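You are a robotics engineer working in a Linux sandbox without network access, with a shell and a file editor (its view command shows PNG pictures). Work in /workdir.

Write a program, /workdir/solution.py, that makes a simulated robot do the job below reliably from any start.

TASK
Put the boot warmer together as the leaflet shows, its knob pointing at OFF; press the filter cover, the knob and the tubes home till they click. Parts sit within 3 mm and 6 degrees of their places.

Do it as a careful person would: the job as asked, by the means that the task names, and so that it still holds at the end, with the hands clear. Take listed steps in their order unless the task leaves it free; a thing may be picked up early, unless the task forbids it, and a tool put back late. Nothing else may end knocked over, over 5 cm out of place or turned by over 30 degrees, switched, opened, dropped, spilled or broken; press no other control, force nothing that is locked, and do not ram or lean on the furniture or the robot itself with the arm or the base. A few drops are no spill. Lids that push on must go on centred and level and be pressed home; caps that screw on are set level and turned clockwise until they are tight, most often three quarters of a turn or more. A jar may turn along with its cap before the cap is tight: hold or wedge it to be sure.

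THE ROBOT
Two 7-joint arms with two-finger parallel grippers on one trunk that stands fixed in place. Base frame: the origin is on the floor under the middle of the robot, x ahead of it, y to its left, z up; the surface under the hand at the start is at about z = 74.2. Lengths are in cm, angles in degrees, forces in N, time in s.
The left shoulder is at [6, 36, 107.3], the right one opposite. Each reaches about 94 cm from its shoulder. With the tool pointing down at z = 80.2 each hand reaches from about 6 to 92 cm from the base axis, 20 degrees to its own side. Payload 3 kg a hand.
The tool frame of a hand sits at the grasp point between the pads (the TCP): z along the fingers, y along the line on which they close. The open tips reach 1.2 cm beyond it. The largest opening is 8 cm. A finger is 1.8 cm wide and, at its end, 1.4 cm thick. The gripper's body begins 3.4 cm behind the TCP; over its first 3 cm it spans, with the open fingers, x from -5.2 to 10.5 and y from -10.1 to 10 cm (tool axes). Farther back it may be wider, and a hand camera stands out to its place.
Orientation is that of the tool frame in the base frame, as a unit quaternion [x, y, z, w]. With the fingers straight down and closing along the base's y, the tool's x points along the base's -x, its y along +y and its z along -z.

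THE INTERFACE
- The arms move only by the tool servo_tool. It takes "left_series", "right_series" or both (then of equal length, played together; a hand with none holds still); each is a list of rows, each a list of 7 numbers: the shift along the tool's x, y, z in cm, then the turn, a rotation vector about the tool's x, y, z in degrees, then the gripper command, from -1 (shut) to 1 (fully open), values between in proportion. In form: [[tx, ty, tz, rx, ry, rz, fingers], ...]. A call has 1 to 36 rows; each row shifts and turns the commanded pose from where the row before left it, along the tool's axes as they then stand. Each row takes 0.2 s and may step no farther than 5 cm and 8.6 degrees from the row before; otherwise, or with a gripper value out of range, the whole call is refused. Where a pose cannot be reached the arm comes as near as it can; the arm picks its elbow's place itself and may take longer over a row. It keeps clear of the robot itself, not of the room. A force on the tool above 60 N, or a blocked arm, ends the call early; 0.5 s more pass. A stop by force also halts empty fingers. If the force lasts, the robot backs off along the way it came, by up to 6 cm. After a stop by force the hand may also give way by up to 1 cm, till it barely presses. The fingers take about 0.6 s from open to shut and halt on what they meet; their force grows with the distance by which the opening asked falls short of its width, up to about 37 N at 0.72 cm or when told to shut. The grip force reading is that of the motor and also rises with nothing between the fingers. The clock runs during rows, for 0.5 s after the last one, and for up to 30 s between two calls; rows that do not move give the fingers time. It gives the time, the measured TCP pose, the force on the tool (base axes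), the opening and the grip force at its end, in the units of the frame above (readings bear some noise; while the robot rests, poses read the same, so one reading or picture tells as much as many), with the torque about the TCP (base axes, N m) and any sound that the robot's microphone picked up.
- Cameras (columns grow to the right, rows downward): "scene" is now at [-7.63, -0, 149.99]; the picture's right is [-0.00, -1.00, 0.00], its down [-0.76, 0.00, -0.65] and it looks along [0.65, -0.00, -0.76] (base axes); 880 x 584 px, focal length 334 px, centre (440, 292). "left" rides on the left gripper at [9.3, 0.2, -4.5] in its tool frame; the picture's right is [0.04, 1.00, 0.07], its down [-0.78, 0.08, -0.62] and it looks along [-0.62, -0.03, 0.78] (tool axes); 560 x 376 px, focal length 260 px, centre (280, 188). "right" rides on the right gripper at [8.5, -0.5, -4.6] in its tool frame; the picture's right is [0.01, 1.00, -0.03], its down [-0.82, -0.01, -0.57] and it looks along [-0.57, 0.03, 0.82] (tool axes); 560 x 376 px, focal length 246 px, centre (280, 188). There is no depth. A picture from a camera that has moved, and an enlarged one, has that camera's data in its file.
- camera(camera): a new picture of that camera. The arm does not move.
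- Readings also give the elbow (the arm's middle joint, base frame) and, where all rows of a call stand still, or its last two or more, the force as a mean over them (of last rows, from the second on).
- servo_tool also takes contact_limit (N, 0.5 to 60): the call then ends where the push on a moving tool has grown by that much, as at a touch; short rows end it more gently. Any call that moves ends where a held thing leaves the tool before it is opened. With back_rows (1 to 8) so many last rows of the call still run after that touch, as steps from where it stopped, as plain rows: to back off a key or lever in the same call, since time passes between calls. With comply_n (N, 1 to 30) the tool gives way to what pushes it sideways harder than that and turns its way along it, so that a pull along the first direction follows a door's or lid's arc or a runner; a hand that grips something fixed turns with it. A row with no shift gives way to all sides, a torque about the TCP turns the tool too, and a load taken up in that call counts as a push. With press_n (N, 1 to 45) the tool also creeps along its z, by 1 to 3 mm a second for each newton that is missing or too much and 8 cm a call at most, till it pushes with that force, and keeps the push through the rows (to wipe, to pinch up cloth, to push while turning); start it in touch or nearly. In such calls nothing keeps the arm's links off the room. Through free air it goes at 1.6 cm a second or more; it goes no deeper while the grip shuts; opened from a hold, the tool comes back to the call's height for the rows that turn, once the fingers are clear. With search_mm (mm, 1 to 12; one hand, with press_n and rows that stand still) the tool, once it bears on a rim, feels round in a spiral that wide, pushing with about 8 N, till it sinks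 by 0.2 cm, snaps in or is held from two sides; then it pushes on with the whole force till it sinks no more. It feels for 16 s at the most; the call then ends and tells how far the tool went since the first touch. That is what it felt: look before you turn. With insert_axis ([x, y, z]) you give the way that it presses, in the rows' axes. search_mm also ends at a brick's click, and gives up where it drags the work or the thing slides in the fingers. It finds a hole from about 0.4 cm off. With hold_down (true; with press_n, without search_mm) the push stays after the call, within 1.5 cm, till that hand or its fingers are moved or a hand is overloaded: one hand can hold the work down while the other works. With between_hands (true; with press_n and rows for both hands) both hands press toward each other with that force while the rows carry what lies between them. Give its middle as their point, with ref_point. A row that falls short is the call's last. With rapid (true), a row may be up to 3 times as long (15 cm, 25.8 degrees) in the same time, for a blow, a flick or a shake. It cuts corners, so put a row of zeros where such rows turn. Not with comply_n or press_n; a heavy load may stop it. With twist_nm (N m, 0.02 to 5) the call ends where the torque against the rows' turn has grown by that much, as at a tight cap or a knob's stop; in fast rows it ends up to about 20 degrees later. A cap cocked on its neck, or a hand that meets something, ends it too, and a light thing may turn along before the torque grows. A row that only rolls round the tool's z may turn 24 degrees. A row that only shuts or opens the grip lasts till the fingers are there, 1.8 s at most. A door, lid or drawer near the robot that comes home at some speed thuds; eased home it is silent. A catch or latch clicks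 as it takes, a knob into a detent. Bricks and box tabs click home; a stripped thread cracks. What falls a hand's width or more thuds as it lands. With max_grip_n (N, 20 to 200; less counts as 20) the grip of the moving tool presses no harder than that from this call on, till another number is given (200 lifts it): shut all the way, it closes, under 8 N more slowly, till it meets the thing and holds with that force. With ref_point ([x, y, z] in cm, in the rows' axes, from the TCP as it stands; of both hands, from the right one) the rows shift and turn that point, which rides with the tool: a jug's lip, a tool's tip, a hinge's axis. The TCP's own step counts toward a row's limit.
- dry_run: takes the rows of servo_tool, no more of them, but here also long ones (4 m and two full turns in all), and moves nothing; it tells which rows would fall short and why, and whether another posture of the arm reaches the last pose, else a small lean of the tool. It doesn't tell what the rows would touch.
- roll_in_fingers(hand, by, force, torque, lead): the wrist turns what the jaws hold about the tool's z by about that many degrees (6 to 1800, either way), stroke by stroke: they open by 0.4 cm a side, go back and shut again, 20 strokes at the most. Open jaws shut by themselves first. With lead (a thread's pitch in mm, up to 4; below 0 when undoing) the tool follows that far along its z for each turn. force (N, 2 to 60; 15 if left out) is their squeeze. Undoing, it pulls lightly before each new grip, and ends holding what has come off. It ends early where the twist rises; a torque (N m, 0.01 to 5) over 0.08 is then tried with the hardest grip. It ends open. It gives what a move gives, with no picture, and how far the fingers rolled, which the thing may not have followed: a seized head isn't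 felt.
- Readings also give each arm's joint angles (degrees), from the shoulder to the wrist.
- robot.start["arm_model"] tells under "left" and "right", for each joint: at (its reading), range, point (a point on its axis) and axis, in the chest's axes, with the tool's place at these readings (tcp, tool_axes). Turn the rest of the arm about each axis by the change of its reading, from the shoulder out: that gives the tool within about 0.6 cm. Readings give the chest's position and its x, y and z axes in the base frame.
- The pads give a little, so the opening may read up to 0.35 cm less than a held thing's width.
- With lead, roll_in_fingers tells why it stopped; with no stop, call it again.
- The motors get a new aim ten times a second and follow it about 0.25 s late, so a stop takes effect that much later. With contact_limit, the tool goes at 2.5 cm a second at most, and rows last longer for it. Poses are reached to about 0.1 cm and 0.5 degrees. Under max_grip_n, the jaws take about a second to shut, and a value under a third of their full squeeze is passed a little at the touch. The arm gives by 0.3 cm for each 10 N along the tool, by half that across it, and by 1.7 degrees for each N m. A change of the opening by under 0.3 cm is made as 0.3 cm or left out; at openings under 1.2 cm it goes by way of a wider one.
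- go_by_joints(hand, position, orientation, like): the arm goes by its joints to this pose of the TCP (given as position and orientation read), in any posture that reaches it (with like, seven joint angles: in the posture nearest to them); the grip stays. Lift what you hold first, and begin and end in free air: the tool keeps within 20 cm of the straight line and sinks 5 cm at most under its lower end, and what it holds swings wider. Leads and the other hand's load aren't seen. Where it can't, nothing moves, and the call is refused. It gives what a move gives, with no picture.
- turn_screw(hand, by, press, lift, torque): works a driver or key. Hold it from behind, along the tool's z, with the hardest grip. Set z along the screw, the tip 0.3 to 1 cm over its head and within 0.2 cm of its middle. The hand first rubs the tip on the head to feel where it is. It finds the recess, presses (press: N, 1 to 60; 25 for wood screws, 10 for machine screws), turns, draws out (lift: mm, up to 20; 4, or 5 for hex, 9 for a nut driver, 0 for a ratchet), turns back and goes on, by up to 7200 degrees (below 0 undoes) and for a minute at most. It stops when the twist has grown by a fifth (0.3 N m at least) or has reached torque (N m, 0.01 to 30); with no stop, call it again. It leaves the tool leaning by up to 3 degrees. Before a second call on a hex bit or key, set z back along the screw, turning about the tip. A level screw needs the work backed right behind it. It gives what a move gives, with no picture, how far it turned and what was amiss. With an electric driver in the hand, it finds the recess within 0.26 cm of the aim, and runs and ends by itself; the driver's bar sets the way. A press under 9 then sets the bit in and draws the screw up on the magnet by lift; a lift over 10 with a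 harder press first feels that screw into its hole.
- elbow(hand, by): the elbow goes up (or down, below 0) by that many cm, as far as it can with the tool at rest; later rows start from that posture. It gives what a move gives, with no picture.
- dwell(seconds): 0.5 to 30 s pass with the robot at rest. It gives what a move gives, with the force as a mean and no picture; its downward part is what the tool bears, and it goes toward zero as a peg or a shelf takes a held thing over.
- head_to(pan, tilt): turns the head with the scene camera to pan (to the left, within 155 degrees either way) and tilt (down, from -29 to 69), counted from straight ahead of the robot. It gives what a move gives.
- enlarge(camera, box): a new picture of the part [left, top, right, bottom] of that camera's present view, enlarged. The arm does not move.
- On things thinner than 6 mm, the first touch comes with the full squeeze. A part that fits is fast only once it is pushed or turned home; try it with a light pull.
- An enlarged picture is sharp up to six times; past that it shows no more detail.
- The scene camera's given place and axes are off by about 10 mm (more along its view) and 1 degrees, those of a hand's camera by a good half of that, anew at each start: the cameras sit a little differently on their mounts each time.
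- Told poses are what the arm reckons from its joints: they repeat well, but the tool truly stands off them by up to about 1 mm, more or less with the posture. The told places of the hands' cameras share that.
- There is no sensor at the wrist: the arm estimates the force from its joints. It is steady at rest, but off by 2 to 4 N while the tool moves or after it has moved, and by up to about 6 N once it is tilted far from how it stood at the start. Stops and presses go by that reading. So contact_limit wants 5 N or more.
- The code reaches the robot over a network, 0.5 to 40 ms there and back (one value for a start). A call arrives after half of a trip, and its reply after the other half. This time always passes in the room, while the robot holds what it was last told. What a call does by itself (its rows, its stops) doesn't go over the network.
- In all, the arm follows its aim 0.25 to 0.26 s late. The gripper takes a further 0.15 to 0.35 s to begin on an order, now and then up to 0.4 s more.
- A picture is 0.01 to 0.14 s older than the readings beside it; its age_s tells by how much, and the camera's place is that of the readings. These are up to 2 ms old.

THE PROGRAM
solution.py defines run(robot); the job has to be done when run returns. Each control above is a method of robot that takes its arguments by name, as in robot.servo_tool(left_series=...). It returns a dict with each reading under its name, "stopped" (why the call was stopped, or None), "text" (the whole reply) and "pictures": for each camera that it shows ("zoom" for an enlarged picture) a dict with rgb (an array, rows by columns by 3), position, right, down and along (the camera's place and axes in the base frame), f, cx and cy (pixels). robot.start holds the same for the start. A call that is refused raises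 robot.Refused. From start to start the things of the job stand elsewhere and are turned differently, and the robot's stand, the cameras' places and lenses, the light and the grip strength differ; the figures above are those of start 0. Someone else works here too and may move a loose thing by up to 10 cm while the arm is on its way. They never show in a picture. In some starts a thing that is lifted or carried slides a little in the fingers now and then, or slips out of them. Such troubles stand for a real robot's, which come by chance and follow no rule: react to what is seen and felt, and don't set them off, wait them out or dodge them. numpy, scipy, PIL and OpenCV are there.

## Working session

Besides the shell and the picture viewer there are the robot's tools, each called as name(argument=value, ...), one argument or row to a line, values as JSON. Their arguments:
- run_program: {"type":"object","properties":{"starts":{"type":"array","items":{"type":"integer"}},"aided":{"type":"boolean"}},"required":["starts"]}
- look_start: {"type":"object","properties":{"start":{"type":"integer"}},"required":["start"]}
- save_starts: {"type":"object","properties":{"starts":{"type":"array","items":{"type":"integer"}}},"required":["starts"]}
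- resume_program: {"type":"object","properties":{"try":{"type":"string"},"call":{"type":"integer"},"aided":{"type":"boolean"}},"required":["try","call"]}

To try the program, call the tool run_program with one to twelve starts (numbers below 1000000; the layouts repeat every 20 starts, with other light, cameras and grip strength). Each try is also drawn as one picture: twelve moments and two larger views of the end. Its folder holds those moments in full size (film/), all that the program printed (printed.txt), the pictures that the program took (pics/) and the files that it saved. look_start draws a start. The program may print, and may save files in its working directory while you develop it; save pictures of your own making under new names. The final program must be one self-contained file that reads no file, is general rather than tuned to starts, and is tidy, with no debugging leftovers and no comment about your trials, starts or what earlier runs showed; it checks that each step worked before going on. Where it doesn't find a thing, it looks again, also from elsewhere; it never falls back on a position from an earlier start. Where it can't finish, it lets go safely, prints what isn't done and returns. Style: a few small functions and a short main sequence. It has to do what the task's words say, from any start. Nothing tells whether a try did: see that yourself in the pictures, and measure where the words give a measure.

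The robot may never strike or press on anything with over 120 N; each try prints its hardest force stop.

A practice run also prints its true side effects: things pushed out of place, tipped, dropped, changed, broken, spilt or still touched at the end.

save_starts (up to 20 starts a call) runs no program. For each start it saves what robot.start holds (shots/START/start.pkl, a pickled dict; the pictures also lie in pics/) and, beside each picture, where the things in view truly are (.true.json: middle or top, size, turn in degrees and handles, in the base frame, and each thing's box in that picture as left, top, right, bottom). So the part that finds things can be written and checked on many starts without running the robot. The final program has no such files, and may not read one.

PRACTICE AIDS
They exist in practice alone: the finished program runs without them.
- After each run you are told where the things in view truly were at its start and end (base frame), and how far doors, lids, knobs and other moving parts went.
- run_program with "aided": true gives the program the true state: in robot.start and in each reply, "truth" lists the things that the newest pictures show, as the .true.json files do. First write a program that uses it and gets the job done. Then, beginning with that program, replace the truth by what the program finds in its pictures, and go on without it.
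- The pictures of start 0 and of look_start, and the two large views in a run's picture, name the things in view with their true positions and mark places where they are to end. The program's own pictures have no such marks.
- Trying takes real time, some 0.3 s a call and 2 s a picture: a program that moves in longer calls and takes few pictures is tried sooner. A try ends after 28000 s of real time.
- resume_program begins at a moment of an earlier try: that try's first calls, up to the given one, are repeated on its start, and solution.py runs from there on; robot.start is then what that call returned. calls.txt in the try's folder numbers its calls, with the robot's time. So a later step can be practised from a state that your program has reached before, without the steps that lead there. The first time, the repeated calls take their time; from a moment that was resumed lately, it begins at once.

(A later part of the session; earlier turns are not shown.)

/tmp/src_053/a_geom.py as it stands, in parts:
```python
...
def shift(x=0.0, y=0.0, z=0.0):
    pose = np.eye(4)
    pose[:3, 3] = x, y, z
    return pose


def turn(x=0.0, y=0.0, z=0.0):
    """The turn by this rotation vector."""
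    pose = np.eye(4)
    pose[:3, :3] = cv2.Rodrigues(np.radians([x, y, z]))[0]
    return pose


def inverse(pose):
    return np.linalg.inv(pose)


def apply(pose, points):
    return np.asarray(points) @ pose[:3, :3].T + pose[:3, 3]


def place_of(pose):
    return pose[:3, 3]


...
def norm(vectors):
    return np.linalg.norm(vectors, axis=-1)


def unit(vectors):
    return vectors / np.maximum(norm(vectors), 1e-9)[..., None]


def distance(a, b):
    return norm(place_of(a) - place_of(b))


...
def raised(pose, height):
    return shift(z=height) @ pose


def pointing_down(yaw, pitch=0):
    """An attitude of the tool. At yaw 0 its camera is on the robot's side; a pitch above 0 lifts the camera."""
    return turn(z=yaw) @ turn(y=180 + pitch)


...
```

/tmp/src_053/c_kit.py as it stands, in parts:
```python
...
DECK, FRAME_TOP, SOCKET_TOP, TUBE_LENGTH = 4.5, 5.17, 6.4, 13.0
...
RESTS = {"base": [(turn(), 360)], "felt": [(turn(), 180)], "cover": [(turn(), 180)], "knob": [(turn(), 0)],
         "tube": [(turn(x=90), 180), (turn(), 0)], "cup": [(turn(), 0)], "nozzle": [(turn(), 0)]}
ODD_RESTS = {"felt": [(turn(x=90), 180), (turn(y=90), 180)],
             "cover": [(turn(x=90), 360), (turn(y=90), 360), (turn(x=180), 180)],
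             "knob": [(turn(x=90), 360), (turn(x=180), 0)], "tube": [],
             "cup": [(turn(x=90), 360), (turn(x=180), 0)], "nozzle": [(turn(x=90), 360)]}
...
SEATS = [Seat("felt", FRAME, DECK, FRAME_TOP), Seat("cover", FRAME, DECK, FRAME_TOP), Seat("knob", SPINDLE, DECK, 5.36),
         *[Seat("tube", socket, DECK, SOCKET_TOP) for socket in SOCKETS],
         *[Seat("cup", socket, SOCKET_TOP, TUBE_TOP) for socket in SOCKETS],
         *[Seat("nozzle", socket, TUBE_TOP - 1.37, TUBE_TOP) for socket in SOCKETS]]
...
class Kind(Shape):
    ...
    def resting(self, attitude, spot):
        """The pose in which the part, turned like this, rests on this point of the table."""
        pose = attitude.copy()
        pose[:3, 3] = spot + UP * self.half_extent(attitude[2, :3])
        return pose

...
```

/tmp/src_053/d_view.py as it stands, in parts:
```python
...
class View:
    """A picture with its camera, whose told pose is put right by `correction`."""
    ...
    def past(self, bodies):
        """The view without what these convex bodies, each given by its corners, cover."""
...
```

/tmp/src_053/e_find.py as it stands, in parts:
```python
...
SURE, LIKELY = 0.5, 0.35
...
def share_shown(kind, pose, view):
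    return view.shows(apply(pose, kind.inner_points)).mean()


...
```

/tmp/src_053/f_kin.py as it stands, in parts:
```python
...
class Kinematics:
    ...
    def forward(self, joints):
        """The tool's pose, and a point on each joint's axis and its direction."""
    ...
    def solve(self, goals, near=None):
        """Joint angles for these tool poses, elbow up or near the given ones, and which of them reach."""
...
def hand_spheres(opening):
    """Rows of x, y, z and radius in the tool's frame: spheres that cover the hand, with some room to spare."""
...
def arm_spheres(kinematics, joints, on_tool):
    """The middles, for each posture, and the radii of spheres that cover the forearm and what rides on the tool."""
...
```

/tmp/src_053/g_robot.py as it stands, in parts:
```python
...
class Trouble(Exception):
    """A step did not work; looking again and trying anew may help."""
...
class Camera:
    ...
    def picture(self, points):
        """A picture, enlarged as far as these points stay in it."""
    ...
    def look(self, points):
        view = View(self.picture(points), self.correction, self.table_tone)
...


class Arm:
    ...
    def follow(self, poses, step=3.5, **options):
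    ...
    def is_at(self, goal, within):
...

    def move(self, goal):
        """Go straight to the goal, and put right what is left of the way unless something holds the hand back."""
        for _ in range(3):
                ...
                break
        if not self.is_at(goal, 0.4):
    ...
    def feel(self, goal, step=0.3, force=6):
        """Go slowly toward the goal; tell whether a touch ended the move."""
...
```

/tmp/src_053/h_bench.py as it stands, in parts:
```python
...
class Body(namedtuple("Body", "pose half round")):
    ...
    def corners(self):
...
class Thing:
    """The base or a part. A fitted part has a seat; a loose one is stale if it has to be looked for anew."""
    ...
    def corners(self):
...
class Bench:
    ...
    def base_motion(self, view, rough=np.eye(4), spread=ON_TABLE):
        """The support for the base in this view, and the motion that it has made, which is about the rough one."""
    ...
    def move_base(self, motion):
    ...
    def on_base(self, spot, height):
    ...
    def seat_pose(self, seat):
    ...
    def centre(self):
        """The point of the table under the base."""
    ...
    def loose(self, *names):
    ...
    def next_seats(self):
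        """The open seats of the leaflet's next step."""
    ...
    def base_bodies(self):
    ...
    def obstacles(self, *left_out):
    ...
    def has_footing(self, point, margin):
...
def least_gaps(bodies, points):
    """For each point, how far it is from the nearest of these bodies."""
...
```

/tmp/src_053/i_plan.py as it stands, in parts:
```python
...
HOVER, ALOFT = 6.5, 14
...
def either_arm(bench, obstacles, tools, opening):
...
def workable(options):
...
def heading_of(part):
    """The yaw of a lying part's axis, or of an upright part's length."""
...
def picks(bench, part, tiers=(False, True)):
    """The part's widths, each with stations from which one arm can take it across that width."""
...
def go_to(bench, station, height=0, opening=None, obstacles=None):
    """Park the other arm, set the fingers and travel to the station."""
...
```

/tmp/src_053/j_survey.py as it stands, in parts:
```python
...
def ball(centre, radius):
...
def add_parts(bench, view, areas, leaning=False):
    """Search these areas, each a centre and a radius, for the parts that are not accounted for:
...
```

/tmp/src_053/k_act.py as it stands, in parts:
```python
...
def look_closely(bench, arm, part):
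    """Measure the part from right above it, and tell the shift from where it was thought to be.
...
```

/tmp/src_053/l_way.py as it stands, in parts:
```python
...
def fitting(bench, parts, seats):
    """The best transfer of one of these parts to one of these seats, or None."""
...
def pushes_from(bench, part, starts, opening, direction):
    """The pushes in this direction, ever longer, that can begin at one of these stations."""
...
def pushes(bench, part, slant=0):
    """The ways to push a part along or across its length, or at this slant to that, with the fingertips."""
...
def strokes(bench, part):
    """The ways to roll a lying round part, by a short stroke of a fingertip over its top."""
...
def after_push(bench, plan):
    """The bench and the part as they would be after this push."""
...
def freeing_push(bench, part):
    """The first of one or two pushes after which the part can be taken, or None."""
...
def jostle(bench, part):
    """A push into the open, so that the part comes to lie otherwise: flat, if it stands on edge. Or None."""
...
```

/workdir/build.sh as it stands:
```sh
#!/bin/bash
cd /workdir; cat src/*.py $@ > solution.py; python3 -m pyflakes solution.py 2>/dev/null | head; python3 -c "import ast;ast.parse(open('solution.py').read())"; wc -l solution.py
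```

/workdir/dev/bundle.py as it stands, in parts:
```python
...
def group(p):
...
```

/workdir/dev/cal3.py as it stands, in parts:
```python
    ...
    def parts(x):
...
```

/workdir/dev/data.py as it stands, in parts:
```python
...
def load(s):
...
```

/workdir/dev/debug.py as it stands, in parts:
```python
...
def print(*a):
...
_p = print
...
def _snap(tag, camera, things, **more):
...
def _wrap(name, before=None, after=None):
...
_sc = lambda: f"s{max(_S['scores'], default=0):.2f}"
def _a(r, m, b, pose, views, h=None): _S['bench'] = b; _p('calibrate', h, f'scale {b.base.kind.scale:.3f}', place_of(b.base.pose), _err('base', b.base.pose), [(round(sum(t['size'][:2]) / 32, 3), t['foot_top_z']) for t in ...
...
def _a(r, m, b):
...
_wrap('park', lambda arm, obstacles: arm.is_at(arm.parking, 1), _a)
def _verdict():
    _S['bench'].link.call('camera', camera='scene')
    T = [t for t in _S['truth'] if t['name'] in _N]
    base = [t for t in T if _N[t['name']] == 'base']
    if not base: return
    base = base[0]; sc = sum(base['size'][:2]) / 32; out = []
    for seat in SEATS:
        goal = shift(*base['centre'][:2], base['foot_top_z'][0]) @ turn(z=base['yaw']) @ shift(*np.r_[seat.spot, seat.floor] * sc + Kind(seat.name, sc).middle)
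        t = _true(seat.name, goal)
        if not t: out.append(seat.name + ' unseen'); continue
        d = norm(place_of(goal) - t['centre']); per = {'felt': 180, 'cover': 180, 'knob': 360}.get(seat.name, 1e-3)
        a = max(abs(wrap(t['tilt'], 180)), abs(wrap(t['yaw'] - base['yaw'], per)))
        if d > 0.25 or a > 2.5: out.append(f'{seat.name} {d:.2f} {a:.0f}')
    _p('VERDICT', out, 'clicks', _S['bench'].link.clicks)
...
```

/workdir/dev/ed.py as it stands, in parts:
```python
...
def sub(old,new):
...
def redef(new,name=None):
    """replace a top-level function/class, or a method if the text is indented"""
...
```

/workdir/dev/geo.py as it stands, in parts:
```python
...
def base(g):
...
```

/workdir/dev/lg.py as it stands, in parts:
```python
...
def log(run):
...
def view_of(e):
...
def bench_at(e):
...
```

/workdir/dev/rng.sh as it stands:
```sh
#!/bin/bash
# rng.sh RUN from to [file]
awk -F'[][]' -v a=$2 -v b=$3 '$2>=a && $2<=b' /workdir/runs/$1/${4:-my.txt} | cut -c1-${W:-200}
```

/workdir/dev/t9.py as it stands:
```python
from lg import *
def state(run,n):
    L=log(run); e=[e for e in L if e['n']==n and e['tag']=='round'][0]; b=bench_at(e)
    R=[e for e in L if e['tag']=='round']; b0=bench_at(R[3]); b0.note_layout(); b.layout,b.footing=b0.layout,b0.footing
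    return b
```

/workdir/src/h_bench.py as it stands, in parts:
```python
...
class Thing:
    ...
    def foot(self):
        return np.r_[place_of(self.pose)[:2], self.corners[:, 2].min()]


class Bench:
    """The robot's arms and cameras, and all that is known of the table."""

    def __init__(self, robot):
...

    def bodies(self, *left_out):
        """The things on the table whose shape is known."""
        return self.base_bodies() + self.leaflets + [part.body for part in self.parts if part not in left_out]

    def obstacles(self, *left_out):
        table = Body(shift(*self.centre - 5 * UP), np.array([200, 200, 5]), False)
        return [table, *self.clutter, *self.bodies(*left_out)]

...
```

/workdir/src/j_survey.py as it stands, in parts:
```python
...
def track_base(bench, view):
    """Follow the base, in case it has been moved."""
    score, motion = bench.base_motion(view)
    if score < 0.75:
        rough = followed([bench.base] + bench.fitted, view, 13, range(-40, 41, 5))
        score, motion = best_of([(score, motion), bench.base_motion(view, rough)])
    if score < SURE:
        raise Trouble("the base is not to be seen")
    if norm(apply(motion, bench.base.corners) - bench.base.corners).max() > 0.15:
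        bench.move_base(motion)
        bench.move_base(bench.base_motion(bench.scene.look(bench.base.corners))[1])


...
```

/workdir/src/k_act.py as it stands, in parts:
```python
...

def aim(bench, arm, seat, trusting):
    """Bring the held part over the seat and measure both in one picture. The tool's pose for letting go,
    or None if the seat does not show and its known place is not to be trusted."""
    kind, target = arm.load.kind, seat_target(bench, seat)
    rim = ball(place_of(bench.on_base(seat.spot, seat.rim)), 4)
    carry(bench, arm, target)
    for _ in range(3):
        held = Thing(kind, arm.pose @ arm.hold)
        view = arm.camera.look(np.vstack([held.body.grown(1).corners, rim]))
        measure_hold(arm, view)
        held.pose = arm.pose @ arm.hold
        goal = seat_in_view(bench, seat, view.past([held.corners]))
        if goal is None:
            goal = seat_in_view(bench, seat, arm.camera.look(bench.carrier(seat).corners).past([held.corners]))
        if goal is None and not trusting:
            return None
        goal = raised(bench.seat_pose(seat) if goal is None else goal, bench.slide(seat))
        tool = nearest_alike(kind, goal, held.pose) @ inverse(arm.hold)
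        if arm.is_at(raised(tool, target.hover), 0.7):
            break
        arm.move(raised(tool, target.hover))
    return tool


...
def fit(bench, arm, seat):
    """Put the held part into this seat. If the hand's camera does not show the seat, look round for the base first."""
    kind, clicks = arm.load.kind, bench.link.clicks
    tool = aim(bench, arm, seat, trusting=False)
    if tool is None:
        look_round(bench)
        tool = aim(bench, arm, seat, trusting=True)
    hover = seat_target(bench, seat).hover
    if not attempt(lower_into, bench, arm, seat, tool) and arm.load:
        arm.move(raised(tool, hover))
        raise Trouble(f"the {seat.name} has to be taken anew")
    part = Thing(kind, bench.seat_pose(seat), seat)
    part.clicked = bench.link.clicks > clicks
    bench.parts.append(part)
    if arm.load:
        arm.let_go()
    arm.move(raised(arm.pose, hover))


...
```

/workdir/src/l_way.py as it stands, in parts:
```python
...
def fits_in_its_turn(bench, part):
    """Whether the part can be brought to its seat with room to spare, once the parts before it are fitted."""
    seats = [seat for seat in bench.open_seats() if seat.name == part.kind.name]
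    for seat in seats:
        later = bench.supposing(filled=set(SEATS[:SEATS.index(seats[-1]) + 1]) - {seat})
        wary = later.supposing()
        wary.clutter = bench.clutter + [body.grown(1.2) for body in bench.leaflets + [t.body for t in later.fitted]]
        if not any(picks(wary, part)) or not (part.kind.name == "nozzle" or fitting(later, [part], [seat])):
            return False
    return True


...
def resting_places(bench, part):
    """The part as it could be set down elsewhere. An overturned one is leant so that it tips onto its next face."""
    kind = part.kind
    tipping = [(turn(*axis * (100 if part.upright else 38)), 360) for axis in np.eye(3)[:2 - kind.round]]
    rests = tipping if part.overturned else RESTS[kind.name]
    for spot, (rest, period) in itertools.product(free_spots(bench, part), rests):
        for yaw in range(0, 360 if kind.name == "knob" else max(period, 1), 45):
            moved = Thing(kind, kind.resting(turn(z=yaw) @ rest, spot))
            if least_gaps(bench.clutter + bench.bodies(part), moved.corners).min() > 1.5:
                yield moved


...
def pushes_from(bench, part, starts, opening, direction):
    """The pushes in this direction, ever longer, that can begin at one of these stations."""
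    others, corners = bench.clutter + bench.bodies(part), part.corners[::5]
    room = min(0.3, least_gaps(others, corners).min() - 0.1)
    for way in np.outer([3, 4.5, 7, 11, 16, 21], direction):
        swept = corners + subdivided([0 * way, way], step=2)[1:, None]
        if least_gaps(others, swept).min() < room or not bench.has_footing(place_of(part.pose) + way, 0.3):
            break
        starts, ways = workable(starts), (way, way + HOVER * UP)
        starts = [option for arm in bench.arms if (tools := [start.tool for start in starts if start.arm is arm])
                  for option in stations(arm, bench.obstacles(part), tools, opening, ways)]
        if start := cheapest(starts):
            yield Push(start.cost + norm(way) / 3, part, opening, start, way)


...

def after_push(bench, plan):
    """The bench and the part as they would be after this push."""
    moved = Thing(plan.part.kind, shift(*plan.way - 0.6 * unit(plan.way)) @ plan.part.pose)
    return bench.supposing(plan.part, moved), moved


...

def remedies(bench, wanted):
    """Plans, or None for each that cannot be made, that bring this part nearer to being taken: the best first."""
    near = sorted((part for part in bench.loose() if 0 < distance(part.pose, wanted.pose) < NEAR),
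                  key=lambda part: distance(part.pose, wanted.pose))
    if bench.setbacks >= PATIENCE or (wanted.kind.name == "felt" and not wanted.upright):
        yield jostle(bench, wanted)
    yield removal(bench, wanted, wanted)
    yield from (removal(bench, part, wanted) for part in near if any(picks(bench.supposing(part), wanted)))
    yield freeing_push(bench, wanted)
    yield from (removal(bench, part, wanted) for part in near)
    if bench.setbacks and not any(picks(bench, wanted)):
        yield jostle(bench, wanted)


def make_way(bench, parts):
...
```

View /tmp/v.png

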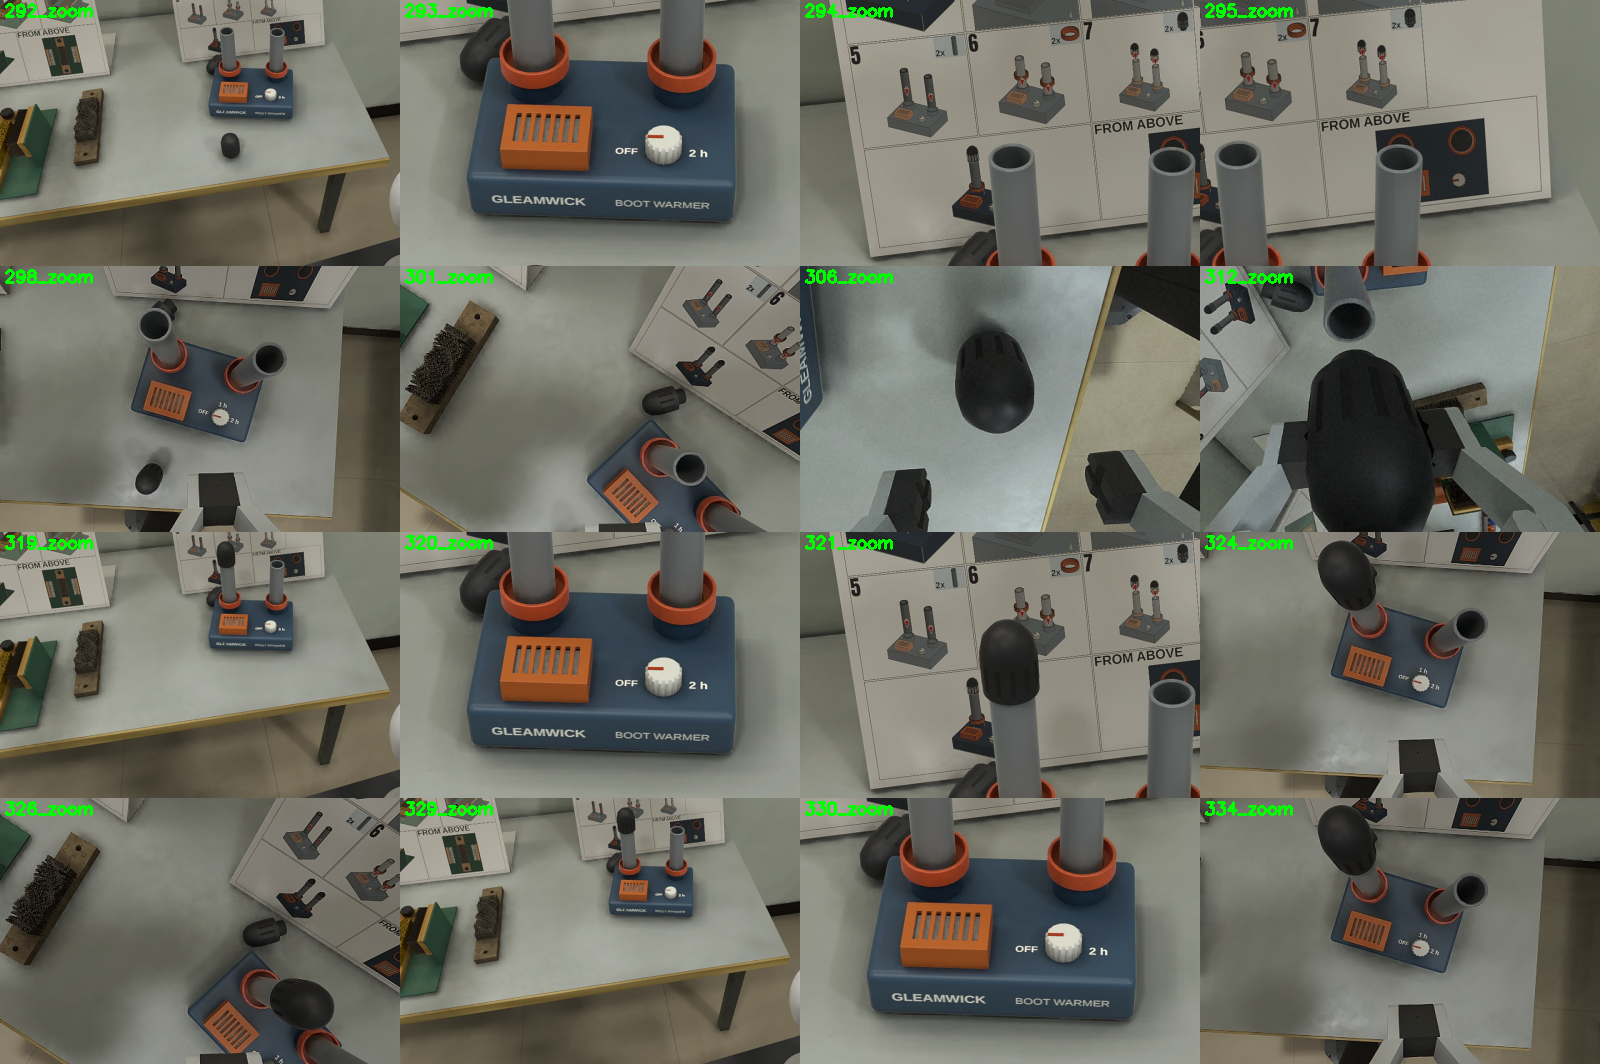

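```bash
cd /workdir && ./build.sh >/dev/null && cd dev && cat sim.py | cut -c1-200 | head -50; cat ed.py | cut -c1-200; python3 - <<'EOF'
from lg import *
import re
rows=[];moved=[]
for d in sorted(glob.glob('/workdir/runs/04[2348]_*')+glob.glob('/workdir/runs/05[35]_*')):
    L=log(os.path.basename(d)); R=None
    for i,e in enumerate(L):
        if e['tag']=='round':
            if R is not None and distance(e['base'],R['base'])>1.2: moved.append((e['run'][-3:],e['n'],L[i-1]['tag'],L[i-1]['things'][0][0],round(distance(e['base'],R['base']),1)))
            if i and L[i-1]['tag']=='hold' and L[i-1]['things'][0][0]=='tube' and i+1<len(L) and L[i+1]['tag']=='hold':
                h=L[i-1]; b=bench_at(h); arm=[a for a in b.arms if a.hand==h['cam']][0]
                j,ok=arm.kinematics.solve([h['tool']]); tool,pts,ax=arm.kinematics.forward(j)
                mid,rad=arm_spheres(arm.kinematics,j,hand_spheres(3.6))
                bodies=[ball(m,r+.7) for m,r in zip(mid[0],rad)]+[np.vstack([ball(pts[0,a],11),ball(pts[0,c],9)]) for a,c in((1,3),(3,5))]+[Thing(b.kinds['tube'],h['things'][0][1]).corners]+[p.corners for p in b.fitted]
                v=view_of(e).past(bodies)
                rows.append((share_shown(b.base.kind,b.base.pose,v),distance(e['base'],R['base'])))
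            R=e
r=np.array(rows); print(len(r),np.sort(r[:,0]).round(2)); print(np.sort(r[:,1])[::-1][:12]); print(moved)
EOF
```

```text
from data import *
class Fake:
    class Refused(Exception): pass
    def __init__(s,n): s.start=pickle.load(open(f'/workdir/shots/{n}/start.pkl','rb'))
    def camera(s,camera): return dict(text='',pictures=s.start['pictures'])
def bench_of(s):
    L,P,scale,z,T=load(s); p,sc,cor,ts=pickle.load(open(f'/tmp/cal{s}.pkl','rb'))
    b=Bench(Fake(s)); b.set_base(p,sc)
    pic=[e for e in L if e['name']=='wide'][0]['pic']
    return b,pic,View(pic,cor['scene'],ts),[(n,q@shift(*Kind(n,scale).middle)) for n,q in P if n!='base']
def show(b,pic,v):
    im=draw(pic,[(t.kind,t.pose,v) for t in b.parts],r=6)
    for w in b.leaflets: cv2.polylines(im,[v.project(w.corners[[0,1,3,2]]).astype(np.int32)],True,(255,0,0),2)
    for c in b.clutter:
        t=np.linspace(0,6.3,20); cv2.polylines(im,[v.project(apply(c.pose,np.c_[np.cos(t),np.sin(t),0*t]*c.half[0])).astype(np.int32)],True,(0,255,255),1)
    return im
FIX=pickle.load(open('/workdir/dev/tubefix.pkl','rb'))
def true_bench(s):
    """bench with true parts, and seen leaflets and clutter"""
    b,pic,v,tr=bench_of(s)
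    L,P,scale,z,T=load(s)
    b.set_base([p for n,p in P if n=='base'][0]@shift(z=3.2*scale),scale)
    _,lf,cl=pickle.load(open(f'/tmp/w{s}.pkl','rb'))
    b.leaflets=[Body(*x) for x in lf]; b.clutter=[Body(*x) for x in cl]
    for n,q in tr:
        key=(s,round(q[0,3],1),round(q[1,3],1))
        b.parts.append(Thing(b.kinds[n],FIX[key] if n=='tube' and key in FIX else q))
    b.clutter=[c for c in b.clutter if least_gaps([p.body for p in b.parts],place_of(c.pose)[None])[0]>1]; b.note_layout()
    return b
def top(b,extra=()):
    k=5; im=np.full((70*k,120*k,3),255,np.uint8)
    px=lambda p:(np.c_[(65-p[:,1]),(105-p[:,0])]*k).astype(np.int32)
    for x in range(40,105,10): cv2.line(im,(0,(105-x)*k),(120*k,(105-x)*k),(220,220,220)); cv2.putText(im,str(x),(0,(105-x)*k),0,.35,(0,0,0))
    for y in range(-50,65,10): cv2.line(im,((65-y)*k,0),((65-y)*k,70*k),(220,220,220)); cv2.putText(im,str(y),((65-y)*k,70*k-3),0,.35,(0,0,0))
    for c in b.clutter: cv2.circle(im,tuple(map(int,px(place_of(c.pose)[None])[0])),int(c.half[0]*k),(0,180,180))
    for w in b.leaflets: cv2.polylines(im,[px(w.corners[[0,1,3,2]])],True,(255,0,0))
    for t in [b.base]+b.parts:
        cv2.polylines(im,[cv2.convexHull(px(t.corners))],True,(0,0,0)); cv2.putText(im,t.kind.name[:2],tuple(map(int,px(place_of(t.pose)[None])[0]-[7,-3])),0,.4,(0,0,200))
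    for s in SEATS[1:5]: cv2.polylines(im,[cv2.convexHull(px(apply(b.seat_pose(s),b.kinds[s.name].corners)))],True,(0,150,0))
    return im
def why(b,part):
    obs=b.obstacles(part); names=['table']+['clutter']*len(b.clutter)+['base','sock','sock']+['leaf']*len(b.leaflets)+[p.kind.name for p in b.parts if p is not part]
    rows=[]
    for width,tools in [*grasps(part,0).items(),*grasps(part,1).items()]:
        for arm in b.arms:
            j,ok=arm.kinematics.solve(tools); m,r=arm_spheres(arm.kinematics,j,hand_spheres(width+SLACK))
            g=np.array([np.min([o.gaps(m+h*UP) for h in (0,2,4,6.5)],0)-r for o in obs])
            for k,t in enumerate(tools):
                o,sp=np.unravel_index(g[:,k].argmin(),g[:,k].shape)
                seats=[s for s in b.open_seats() if s.name==part.kind.name]
import re,glob,textwrap
def sub(old,new):
    hits=[p for p in glob.glob('/workdir/src/*.py') if old in open(p).read()]
    assert len(hits)==1 and open(hits[0]).read().count(old)==1,(hits,old[:60])
    s=open(hits[0]).read(); open(hits[0],'w').write(s.replace(old,new))
def redef(new,name=None):
    """replace a top-level function/class, or a method if the text is indented"""
    new=new.strip('\n'); ind=re.match(' *',new).group() if new else ''
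    name=name or re.search(r'(?:def|class) (\w+)',new).group(1)
    pat=r'^%s(?:def|class) %s\b.*?(?=^\n%s|\Z)'%(ind,name,'(?:    [@d]|\n)' if ind else '\n')
    hits=[(p,m) for p in glob.glob('/workdir/src/*.py') for m in re.finditer(pat,open(p).read(),re.S|re.M)]
    assert len(hits)==1,(name,len(hits))
    p,m=hits[0]; s=open(p).read()
    open(p,'w').write(s[:m.start()]+new+'\n'+s[m.end():] if new else s[:m.start()]+s[m.end()+2:])
102 [0.   0.   0.   0.   0.   0.   0.05 0.08 0.08 0.08 0.08 0.08 0.1  0.12 0.25 0.38 0.42 0.45 0.45 0.48 0.48 0.48 0.48 0.48 0.5  0.5  0.5  0.5  0.5  0.52 0.52 0.55 0.55 0.55 0.6  0.62 0.62 0.7  0.7
 0.7  0.7  0.7  0.7  0.7  0.7  0.7  0.72 0.72 0.72 0.72 0.72 0.72 0.72 0.72 0.72 0.72 0.72 0.72 0.72 0.72 0.72 0.75 0.75 0.75 0.75 0.75 0.75 0.75 0.75 0.75 0.75 0.75 0.75 0.75 0.75 0.75 0.75 0.75
 0.75 0.78 0.78 0.78 0.78 0.78 0.78 0.78 0.78 0.78 0.78 0.78 0.78 0.78 0.78 0.8  0.8  0.8  0.8  0.8  0.8  0.8  0.8  0.8 ]
[0.01 0.   0.   0.   0.   0.   0.   0.   0.   0.   0.   0.  ]
[('102', 199, 'hold', 'tube', np.float64(3.0)), ('106', 46, 'round', 'cover', np.float64(6.4)), ('108', 48, 'round', 'cover', np.float64(8.3)), ('112', 44, 'round', 'cover', np.float64(8.6)), ('143', 48, 'round', 'cover', np.float64(6.8)), ('166', 543, 'close', 'tube', np.float64(1.8)), ('193', 49, 'round', 'cover', np.float64(5.1)), ('225', 48, 'round', 'cover', np.float64(6.3))]
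```

```bash
cd /workdir && W=190 dev/rng.sh 042_start102 166 202; W=170 dev/rng.sh 042_start102 184 198 mycalls.txt; cd runs; python3 - <<'EOF'
import glob,re
for d in sorted(glob.glob('04[2348]_*')+glob.glob('05[35]_*')):
    L=open(d+'/my.txt').read().split('\n'); C={int(re.match(r'\[(\d+)',l).group(1)):l for l in open(d+'/mycalls.txt') if l[0]=='['}
    t=lambda n: float(re.search(r't=([\d.]+)',C[n]).group(1))
    state=''
    for l in L:
        if 'PICK' in l: name=l.split()[2]; state='carry'
        if '  close' in l: n0=int(re.match(r'\[(\d+)',l).group(1))
        if ' hold ' in l and name!='felt': state='after'
        if 'lowered' in l or 'Setback' in l: state='' if 'slipped' not in l else state
        if 'go_by_joints' in l and state=='carry' and ' w 8' not in l: print('   joints',d,name,l[-75:])
        if 'slipped' in l:
            n=int(re.match(r'\[(\d+)',l).group(1)); print(d,name,state,n-n0,re.search(r'pos (\[.*?\])',C[n]).group(1)); state=''
EOF
```

```text
[166]  sighted tube scene s0.80 shown 0.70 off [ 0.   -0.   -0.17] [-1.  -0.1 -1.3] err [-0.05 -0.12 -0.26] tilt 1.0/0
[166]  inspect True
[166] PICK tube left cost 10.7 lean 15 [76.54  3.37 76.22] to seat
[169]  close s0.65 moved [0.22 0.14 0.  ] err [ 0.25 -0.09  0.02] tilt 90.0/90
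[175]  hold s0.63 w 3.46 slid [-0.14  0.17 -0.04] [-0.   0.1 -0. ] err [ 0.06 -0.1  -0.2 ] tilt 0.5/180
[175]  seat s0.00 False
[176]  seat s0.00 False
[179] ! go_by_joints l {}  [] pos [36.02, 51.95, 114.23] F [1.0, 0.7, 0.2] w 3.43
[184]  hold s0.57 w 3.43 slid [-0.93  0.01  0.37] [ 0.09 -0.77  0.33] err [ 0.   -0.14 -0.31] tilt 0.8/179
[184]  seat s0.00 False
[185]  seat s0.00 False
[187]  hold s0.72 w 3.43 slid [ 0.02 -0.    0.01] [0.   0.04 0.08] err [ 0.04 -0.1  -0.25] tilt 0.4/180
[187]  seat s0.00 False
[188]  seat s0.00 False
[191] ! servo_tool l {'press_n': 20}  ['heard: snap'] pos [63.31, -25.68, 87.78] F [0.8, 1.8, 18.4] w 3.43
[191]  lowered [ 0.16 -0.05 -0.24]
[200]  sighted tube scene s0.82 shown 0.70 off [ 0.   -0.01 -0.17] [-1.1  0.2  3.6] err [-0.05 -0.11 -0.26] tilt 1.1/180
[200]  inspect True
[200] PICK cup right cost 1.7 lean 0 [53.87  3.15 75.31] to seat
[184] t=None enlarge left
[185] t=None enlarge left
[186] t=518.2 servo_tool l {}  [] pos [63.09, -25.61, 94.67] F [2.1, -1.7, 2.2] w 3.43
[187] t=None enlarge left
[188] t=None enlarge left
[189] t=519.6 servo_tool l {}  [] pos [63.18, -25.64, 91.53] F [2.0, -3.1, 1.3] w 3.43
[190] t=523.1 servo_tool l {'contact_limit': 6}  [] pos [63.24, -25.61, 87.93] F [3.7, -1.7, 2.4] w 3.43
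[191] t=526.0 servo_tool l {'press_n': 20}  ['heard: snap'] pos [63.31, -25.68, 87.78] F [0.8, 1.8, 18.4] w 3.43
[192] t=528.1 servo_tool l {}  [] pos [63.3, -25.68, 87.78] F [3.1, -1.6, 1.5] w 4.13
[193] t=529.6 servo_tool l {}  [] pos [63.29, -25.63, 93.24] F [2.4, -2.5, 0.6] w 4.13
[194] t=530.3 servo_tool l {}  [] pos [63.3, -25.61, 94.46] F [3.3, -1.9, 1.2] w 4.13
[195] t=538.0 servo_tool l {}  [] pos [52.94, 47.81, 114.71] F [0.9, -1.0, 1.2] w 4.13
[196] t=541.5 servo_tool l {}  [] pos [36.03, 52.0, 113.97] F [2.3, 0.1, -0.2] w 4.13
[197] t=542.2 servo_tool l {}  [] pos [35.96, 52.01, 114.27] F [0.7, -0.6, 0.0] w 4.13
[198] t=None enlarge scene
042_start102 cup carry 5 [53.82, 3.18, 82.52]
042_start102 cup  7 [53.95, 3.15, 82.45]
042_start102 cup carry 6 [54.07, 3.15, 90.8]
042_start102 cup  8 [53.72, 3.21, 82.51]
042_start102 cup carry 5 [52.04, 2.64, 80.66]
042_start102 cup  7 [52.08, 2.59, 82.51]
042_start103 cup carry 6 [64.51, 5.38, 81.52]
042_start103 cup  8 [80.73, -25.45, 81.48]
042_start103 nozzle carry 6 [69.15, -4.56, 102.84]
042_start103 nozzle  8 [57.29, 16.64, 84.64]
042_start108 tube after 14 [68.45, 15.39, 111.9]
042_start117 tube after 12 [54.17, 27.02, 103.1]
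042_start117 nozzle carry 6 [47.42, 19.77, 93.34]
042_start117 nozzle  8 [39.23, 24.77, 84.22]
043_start144 tube carry 6 [69.12, 9.46, 99.1]
   joints 043_start144 felt ! go_by_joints l {}  [] pos [79.84, 11.32, 96.41] F [0.4, 0.8, -0.4] w 5.26
043_start144 cup carry 5 [49.94, 15.3, 81.27]
043_start146 tube carry 5 [71.22, -32.7, 82.09]
043_start146 nozzle carry 5 [48.21, -30.51, 83.11]
043_start147 nozzle carry 6 [61.14, -23.24, 93.5]
   joints 043_start159 tube ! go_by_joints r {}  [] pos [72.01, 11.07, 97.0] F [-0.7, 0.5, -0.3] w 4.95
044_start161 tube carry 5 [39.25, -43.09, 80.56]
044_start161 tube carry 6 [51.32, 5.51, 86.87]
044_start161 cup carry 6 [55.39, 13.92, 85.29]
044_start166 knob carry 6 [77.18, -25.26, 84.59]
044_start166 tube carry 5 [71.53, -14.25, 87.79]
044_start166 tube  14 [54.93, 7.42, 90.78]
044_start169 knob carry 6 [59.8, -22.14, 84.5]
044_start169 tube carry 6 [49.13, 17.83, 84.84]
044_start169 cup carry 6 [59.78, 5.71, 94.53]
044_start172 nozzle carry 6 [56.36, 26.73, 86.25]
044_start172 tube carry 6 [79.77, 2.79, 87.1]
048_start166 tube carry 6 [71.58, -29.56, 83.94]
048_start166 tube carry 5 [77.92, -1.99, 82.02]
048_start183 tube carry 5 [77.02, 11.16, 81.83]
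048_start183 tube carry 6 [78.04, 1.27, 95.8]
048_start186 nozzle carry 5 [48.06, -30.47, 84.2]
053_start196 nozzle carry 6 [50.27, -14.69, 93.48]
   joints 053_start197 tube  go_by_joints l {}  [] pos [35.98, 51.95, 114.33] F [-0.5, 0.0, 1.1] w 4.11
053_start197 cup carry 5 [54.38, -10.56, 81.15]
053_start199 cup carry 6 [60.0, 15.05, 83.25]
   joints 053_start199 tube ! go_by_joints r {}  [] pos [72.08, 11.12, 97.03] F [0.8, 0.4, -1.4] w 4.91
053_start206 tube carry 5 [80.32, -13.38, 82.05]
055_start225 tube carry 6 [62.99, -21.53, 86.56]
055_start225 cup carry 6 [75.49, -11.43, 93.98]
```

```bash
cd /workdir/dev && python3 - <<'EOF'
from ed import *
sub('''def aim(bench, arm, seat, trusting):
    """Bring the held part over the seat and measure both in one picture. The tool's pose for letting go,
    or None if the seat does not show and its known place is not to be trusted."""
''','''def base_in_place(bench, arm, held):
    """Whether the scene camera, looking past the arm, sees the base where it was. Hidden, it counts as in place
    only under a tube: that is held too high for the hand's camera to have missed it for a reason."""
    (middles,), radii = arm_spheres(arm.kinematics, arm.joints[None], hand_spheres(arm.width))
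    joints = arm.kinematics.forward(arm.joints)[1]
    links = [np.vstack([ball(joints[k], 11), ball(joints[k + 2], 9)]) for k in (1, 3)]
    view = bench.scene.look(bench.base.corners).past([held.corners, *links, *map(ball, middles, radii + 0.7)])
    if share_shown(bench.base.kind, bench.base.pose, view) < 0.35:
        return held.kind.name == "tube"
    score, motion = bench.base_motion(view)
    return score > SURE and bench.base.displacement(motion) < 0.3


def aim(bench, arm, seat, trusting):
    """Bring the held part over the seat and measure both in one picture. The tool's pose for letting go,
    or None if the seat does not show and its known place is not to be trusted."""
''')
sub('''        if goal is None and not trusting:
            return None
''','''        if goal is None and not (trusting := trusting or base_in_place(bench, arm, held)):
            return None
''')
sub('''        return np.r_[place_of(self.pose)[:2], self.corners[:, 2].min()]
''','''        return np.r_[place_of(self.pose)[:2], self.corners[:, 2].min()]

    def displacement(self, motion):
        """How far this motion takes the point of the thing that it takes farthest."""
        return norm(apply(motion, self.corners) - self.corners).max()
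''')
sub("if norm(apply(motion, bench.base.corners) - bench.base.corners).max() > 0.15:","if bench.base.displacement(motion) > 0.15:")
sub("""Put the held part into this seat. If the hand's camera does not show the seat, look round for the base first.""","""Put the held part into this seat. If the base is not seen where it was, look round for it first.""")
sub('''    """Whether the scene camera, looking past the arm, sees the base where it was. Hidden, it counts as in place
    only under a tube: that is held too high for the hand's camera to have missed it for a reason."""''','''    """Whether the scene camera, looking past the arm, sees the base where it was. If the arm hides it, it counts
    as in place only under a tube, over which the hand's camera cannot be expected to see it."""''')
s=open('debug.py').read()
s=s.replace("def _verdict():","""def _a(r, m, b, arm, held): _p(' inplace', r, _sc()); _snap('inplace', b.scene, [('base', b.base.pose)])
_wrap('base_in_place', after=_a)
def _verdict():""")
open('debug.py','w').write(s)
EOF
cd .. && ./build.sh && cd dev && cat > t11.py <<'EOF'
from t9 import *
import time
def state222():
    L=log('055_start222'); R=[e for e in L if e['tag']=='round']
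    e=[e for e in R if sum(s is not None for _,_,s in e['parts'])==8][0]
    b=state('055_start222',e['n']); b.parts=[p for p in b.fitted if p.kind.name!='nozzle']
    b.move_base(shift(-.3,-.2))
    k=b.kinds['nozzle']; b.parts.append(Thing(k,b.seat_pose(SEATS[7]),SEATS[7]))
    cams={x['cam']:(x['cor'],x['tone']) for x in L}
    import json
    for f in ('301','326'):
        pic=json.load(open(f'/workdir/runs/054_start222/pics/{f}_zoom.json')); pic['rgb']=cv2.imread(f'/workdir/runs/054_start222/pics/{f}_zoom.png')[...,::-1]
        add_parts(b,View(pic,*cams['left']),[(np.r_[75,-10,b.centre[2]],12)])
    return b
if __name__=='__main__':
    b=state222(); p=b.loose()[0]; print(p.pose,[place_of(q.pose) for q in b.fitted][-3:],b.leaflets[0].corners[[0,2]],b.leaflets[1].corners[[0,2]])
    print('picks',len(list(picks(b,p))), least_gaps(b.bodies(p),p.corners).min())
    for sl in range(0,90,15):
        t=time.time(); print(sl,[(q.way.round(1),round(q.cost,1)) for q in pushes(b,p,sl)],round(time.time()-t,1))
    print([(q.way.round(1),round(q.cost,1)) for q in strokes(b,p)])
    for d in ((0,-5),(0,-10),(-5,0),(-10,0)):
        c=copy.deepcopy(b.parts),copy.copy(b.base); b2=copy.copy(b); b2.parts=[copy.copy(q) for q in b.parts]; b2.base=copy.copy(b.base); b2.move_base(shift(*d)); q=b2.loose()[0]
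        print(d,len(list(picks(b2,q))),[(x.way.round(1),round(x.cost,1)) for sl in (0,30,60) for x in pushes(b2,q,sl)],[(x.way.round(1),round(x.cost,1)) for x in strokes(b2,q)])
EOF
python3 t11.py
```

```text
2051 solution.py
[[ -0.72   0.    -0.69  75.91]
 [ -0.69  -0.     0.72 -11.94]
 [  0.     1.     0.    76.71]
 [  0.     0.     0.     1.  ]] [array([ 67.1 , -14.39,  82.65]), array([ 63.2 , -25.92,  82.65]), array([ 67.1 , -14.39,  96.39])] [[ 77.96 -48.31  74.57]
 [ 81.97  -2.49  74.57]] [[82.63 17.38 74.57]
 [87.61 69.14 74.57]]
picks 0 0.6198566172489395
0 [] 0.2
15 [] 0.2
30 [] 0.5
45 [] 0.5
60 [] 0.5
75 [] 0.4
[]
(0, -5) 1 [] [(array([ 2.2,  2.1, -0. ]), np.float64(2.4)), (array([-2.2, -2.1,  0. ]), np.float64(2.8))]
(0, -10) 4 [] [(array([ 2.2,  2.1, -0. ]), np.float64(1.1)), (array([-2.2, -2.1,  0. ]), np.float64(1.1)), (array([-3.2, -3.1,  0. ]), np.float64(1.8))]
(-5, 0) 0 [] [(array([ 2.2,  2.1, -0. ]), np.float64(3.5)), (array([-2.2, -2.1,  0. ]), np.float64(8.6))]
(-10, 0) 1 [] [(array([ 2.2,  2.1, -0. ]), np.float64(3.4)), (array([-2.2, -2.1,  0. ]), np.float64(3.9)), (array([-3.2, -3.1,  0. ]), np.float64(4.4))]
```

```bash
cd /workdir/dev && python3 - <<'EOF'
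from ed import *
redef('''
    def bodies(self, *left_out):
        """The things on the table whose shape is known. With the base, all that is fitted on it is left out."""
        if self.base in left_out:
            return self.leaflets + [part.body for part in self.loose()]
        return self.base_bodies() + self.leaflets + [part.body for part in self.parts if part not in left_out]
''')
sub('''    room = min(0.3, least_gaps(others, corners).min() - 0.1)
''','''    room, margin = min(0.3, least_gaps(others, corners).min() - 0.1), 8 if part is bench.base else 0.3
''')
sub("not bench.has_footing(place_of(part.pose) + way, 0.3)","not bench.has_footing(place_of(part.pose) + way, margin)")
sub('''def remedies(bench, wanted):''','''def base_pushes(bench, opening=6):
    """The ways to push the base a short way, with both fingertips against one of its sides."""
    for yaw, half in zip(range(0, 360, 90), np.tile(bench.base.kind.size[:2] / 2, 2)):
        side = bench.on_base((0, 0), DECK - 1) @ turn(z=yaw) @ shift(-half - 1.7)
        tools = [side @ pointing_down(about, pitch) for about in (0, 180) for pitch in range(-45, 46, 15)]
        starts = either_arm(bench, bench.obstacles(), tools, opening)
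        yield from itertools.islice(pushes_from(bench, bench.base, starts, opening, side[:3, 0]), 4)


def base_aside(bench, part):
    """A push of the base after which a hand gets at the part, or None."""
    for plan in workable(base_pushes(bench)):
        later = copy.copy(bench)
        later.base, later.parts = copy.copy(bench.base), bench.loose() + list(map(copy.copy, bench.fitted))
        later.move_base(pushed_by(plan))
        if any(picks(later, part)) or freeing_push(later, part) or jostle(later, part):
            return plan
    return None


def remedies(bench, wanted):''')
sub('''    if bench.setbacks and not any(picks(bench, wanted)):
        yield jostle(bench, wanted)
''','''    if bench.setbacks and not any(picks(bench, wanted)):
        yield jostle(bench, wanted)
        yield base_aside(bench, wanted)
''')
sub('''def after_push(bench, plan):
    """The bench and the part as they would be after this push."""
    moved = Thing(plan.part.kind, shift(*plan.way - 0.6 * unit(plan.way)) @ plan.part.pose)
''','''def after_push(bench, plan):
    """The bench and the part as they would be after this push."""
    moved = Thing(plan.part.kind, pushed_by(plan) @ plan.part.pose)
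''')
redef('''
def pushed_by(plan):
    """The motion that a push gives its thing."""
    return shift(*plan.way - 0.6 * unit(plan.way))


def push(bench, plan):
    """Push the thing from its side, or bear lightly on it and roll it if the fingertips come down on its top."""
    arm, start = plan.start.arm, plan.start.tool
    go_to(bench, plan.start, HOVER, plan.opening)
    if plan.part is not bench.base:
        start = look_closely(bench, arm, plan.part) @ start
    first = raised(arm.pose, -0.3) if arm.feel(start) else start
    blocked = not arm.is_at(start, 1.1) or arm.follow([first, shift(*plan.way) @ first], step=0.3, contact_limit=20)
    if plan.part is bench.base and not blocked:
        bench.move_base(pushed_by(plan))
        arm.move(pushed_by(plan) @ first)
    arm.move(raised(arm.pose, HOVER))
    plan.part.stale = True
    if blocked:
        raise Trouble(f"the hand met something as it pushed the {plan.part.kind.name}")
''','push')
EOF
cd .. && ./build.sh && cd dev && cat > t12.py <<'EOF'
# landing places against the leaflet or the base: is there a remedy?
from t9 import *
import time,sys
runs=sorted(os.path.basename(d) for d in glob.glob('/workdir/runs/048_start1[89]*')+glob.glob('/workdir/runs/053_start19*'))[int(sys.argv[1])::2]
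def case(run,k):
    rng=np.random.default_rng(int(run[-3:])*100+k); L=log(run); R=[e for e in L if e['tag']=='round']; b=state(run,R[-1]['n'])
    name=('nozzle','cup','tube')[k%3]; n={'nozzle':8,'cup':6,'tube':4}[name]; seats=SEATS[:n-1]+[SEATS[n-rng.integers(2)]]
    b.parts=[Thing(b.kinds[s.name],b.seat_pose(s),s) for s in seats]; kind=b.kinds[name]
    while True:
        rest=turn(x=90) if name!='cup' else turn(x=180*rng.integers(2))
        p=Thing(kind,kind.resting(turn(z=rng.uniform(0,360))@rest,b.centre+[rng.uniform(-20,25),rng.uniform(-22,22),0]))
        gap=lambda: least_gaps(b.clutter+b.bodies(),p.corners).min()
        if gap()<.5: continue
        d=unit(b.centre-p.foot) if k%2 else np.array([1.,0,0])
        for _ in range(300):
            if gap()<.25: break
            p.pose=shift(*d*.15)@p.pose
        else: continue
        if b.has_footing(p.foot,0): break
    b.parts.append(p); b.setbacks=1; return b,p
if __name__=='__main__':
  for run in runs:
    out=[]
    for k in range(6):
        b,p=case(run,k); t=time.time()
        if fitting(b,[p],b.next_seats()): r='fit'
        else:
            plan=next((q for q in remedies(b,p) if q),None)
            r='NONE'+'p'*any(picks(b,p))+str(apply(inverse(b.base.pose),p.foot)[:2].round()) if not plan else 'away' if not isinstance(plan,Push) else f'BASE{norm(plan.way):.0f}' if plan.part is b.base else 'push'
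        out.append(f"{p.kind.name[:2]}{'LB'[k%2]}:{r}"+(f'({time.time()-t:.0f}s)' if time.time()-t>8 else ''))
    print(run[-3:],*out,flush=True)
EOF
export OMP_NUM_THREADS=1 OPENBLAS_NUM_THREADS=1; (timeout 550 python3 t12.py 0 > /tmp/a0 2>&1 &  timeout 550 python3 t12.py 1 > /tmp/a1 2>&1; wait); cat /tmp/a0 /tmp/a1
```

```text
2083 solution.py
180 noL:fit cuB:fit tuL:push noB:fit cuL:away tuB:fit
182 noL:fit cuB:away tuL:fit noB:fit cuL:away tuB:push
184 noL:NONEp[-12. -20.] cuB:away tuL:fit noB:NONEp[-14.   8.] cuL:fit tuB:fit
186 noL:fit cuB:fit tuL:fit noB:fit cuL:fit tuB:fit
188 noL:push cuB:fit tuL:fit noB:fit cuL:fit tuB:fit
190 noL:fit cuB:BASE7(16s) tuL:fit noB:fit cuL:fit tuB:fit
192 noL:fit cuB:fit tuL:fit noB:fit cuL:away tuB:fit
194 noL:fit cuB:away tuL:fit noB:fit cuL:away(11s) tuB:fit
196 noL:NONEp[-22.  12.] cuB:fit tuL:fit noB:fit cuL:away tuB:fit
198 noL:fit cuB:away tuL:fit noB:fit cuL:BASE11(36s) tuB:fit
181 noL:fit cuB:fit tuL:fit noB:fit cuL:BASE3 tuB:fit
183 noL:fit cuB:fit tuL:fit noB:BASE11(26s) cuL:fit tuB:fit
185 noL:fit cuB:away tuL:fit noB:fit cuL:away tuB:fit
187 noL:fit cuB:away tuL:fit noB:fit cuL:BASE4(23s) tuB:fit
189 noL:NONEp[20. 14.] cuB:fit tuL:BASE3(9s) noB:fit cuL:fit tuB:fit
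191 noL:fit cuB:BASE7(22s) tuL:push noB:push cuL:BASE3 tuB:fit
193 noL:push cuB:away tuL:fit noB:fit cuL:away tuB:fit
195 noL:fit cuB:away tuL:fit noB:fit cuL:away tuB:fit
197 noL:fit cuB:away tuL:fit noB:fit cuL:fit tuB:fit
199 noL:fit cuB:away tuL:fit noB:NONEp[10. 10.] cuL:away tuB:fit
```

```bash
cd /workdir/dev && python3 - <<'EOF'
from ed import *
sub("    rests = tipping if part.overturned else RESTS[kind.name]\n","    rests = tipping if part.overturned else RESTS[kind.name] + ODD_RESTS[kind.name] * (not kind.flat and not part.upright)\n")
sub('''        if not any(picks(wary, part)) or not (part.kind.name == "nozzle" or fitting(later, [part], [seat])):
''','''        on_top = part.kind.name == "nozzle" and part.upright
        if not any(picks(wary, part)) or not (on_top or fitting(later, [part], [seat])):
''')
sub("    rests = tipping if part.overturned else RESTS[kind.name] + ODD_RESTS[kind.name] * (not kind.flat and not part.upright)\n",
"""    lying = [] if kind.flat or part.upright else ODD_RESTS[kind.name]
    rests = tipping if part.overturned else RESTS[kind.name] + lying
""")
EOF
cd .. && ./build.sh && cd dev && python3 - <<'EOF'
import sys; sys.argv=['',0]
from t12 import *
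for run,k in [('048_start184',0),('048_start184',3),('053_start196',0),('048_start189',0),('053_start199',3)]:
    b,p=case(run,k); t=time.time(); plan=next((q for q in remedies(b,p) if q),None)
    print(run,k,place_of(p.pose),heading_of(p),[(w,len(f),f[0].arm.hand) for w,f in picks(b,p)],plan and (type(plan).__name__,round(plan.cost,1),plan.target.goals[0][:3,2:].T if not isinstance(plan,Push) else plan.way),round(time.time()-t))
EOF
```

```text
2085 solution.py
048_start184 0 [84.48 -2.83 75.94] -152.39821004826186 [(np.float64(4.5), 4, 'left'), (np.float64(4.5), 1, 'right')] ('Transfer', np.float64(13.4), array([[ 0.  , -1.  ,  0.  ],
       [70.85,  1.33, 75.94]])) 2
048_start184 3 [ 77.82 -30.76  75.94] -87.90508502872395 [(np.float64(4.5), 2, 'right')] ('Transfer', np.float64(14.0), array([[ 0.71, -0.71,  0.  ],
       [70.85,  1.33, 75.94]])) 3
053_start196 0 [74.91  0.48 75.66] -142.95385037441503 [(np.float64(4.1), 14, 'left'), (np.float64(4.1), 9, 'right')] ('Transfer', np.float64(8.1), array([[  0.  ,  -1.  ,   0.  ],
       [ 41.53, -20.49,  75.66]])) 3
048_start189 0 [75.6   6.4  76.08] 138.45863064530678 [(np.float64(4.3), 2, 'left'), (np.float64(4.3), 11, 'left')] ('Transfer', np.float64(14.1), array([[  0.  ,  -1.  ,   0.  ],
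       [ 57.07, -29.18,  76.08]])) 2
053_start199 3 [ 69.52 -21.54  76.79] -81.18158136865101 [(np.float64(4.1), 2, 'right'), (np.float64(4.1), 14, 'right')] ('Transfer', np.float64(6.0), array([[  0.  ,  -1.  ,   0.  ],
       [ 58.81, -31.67,  76.79]])) 2
```

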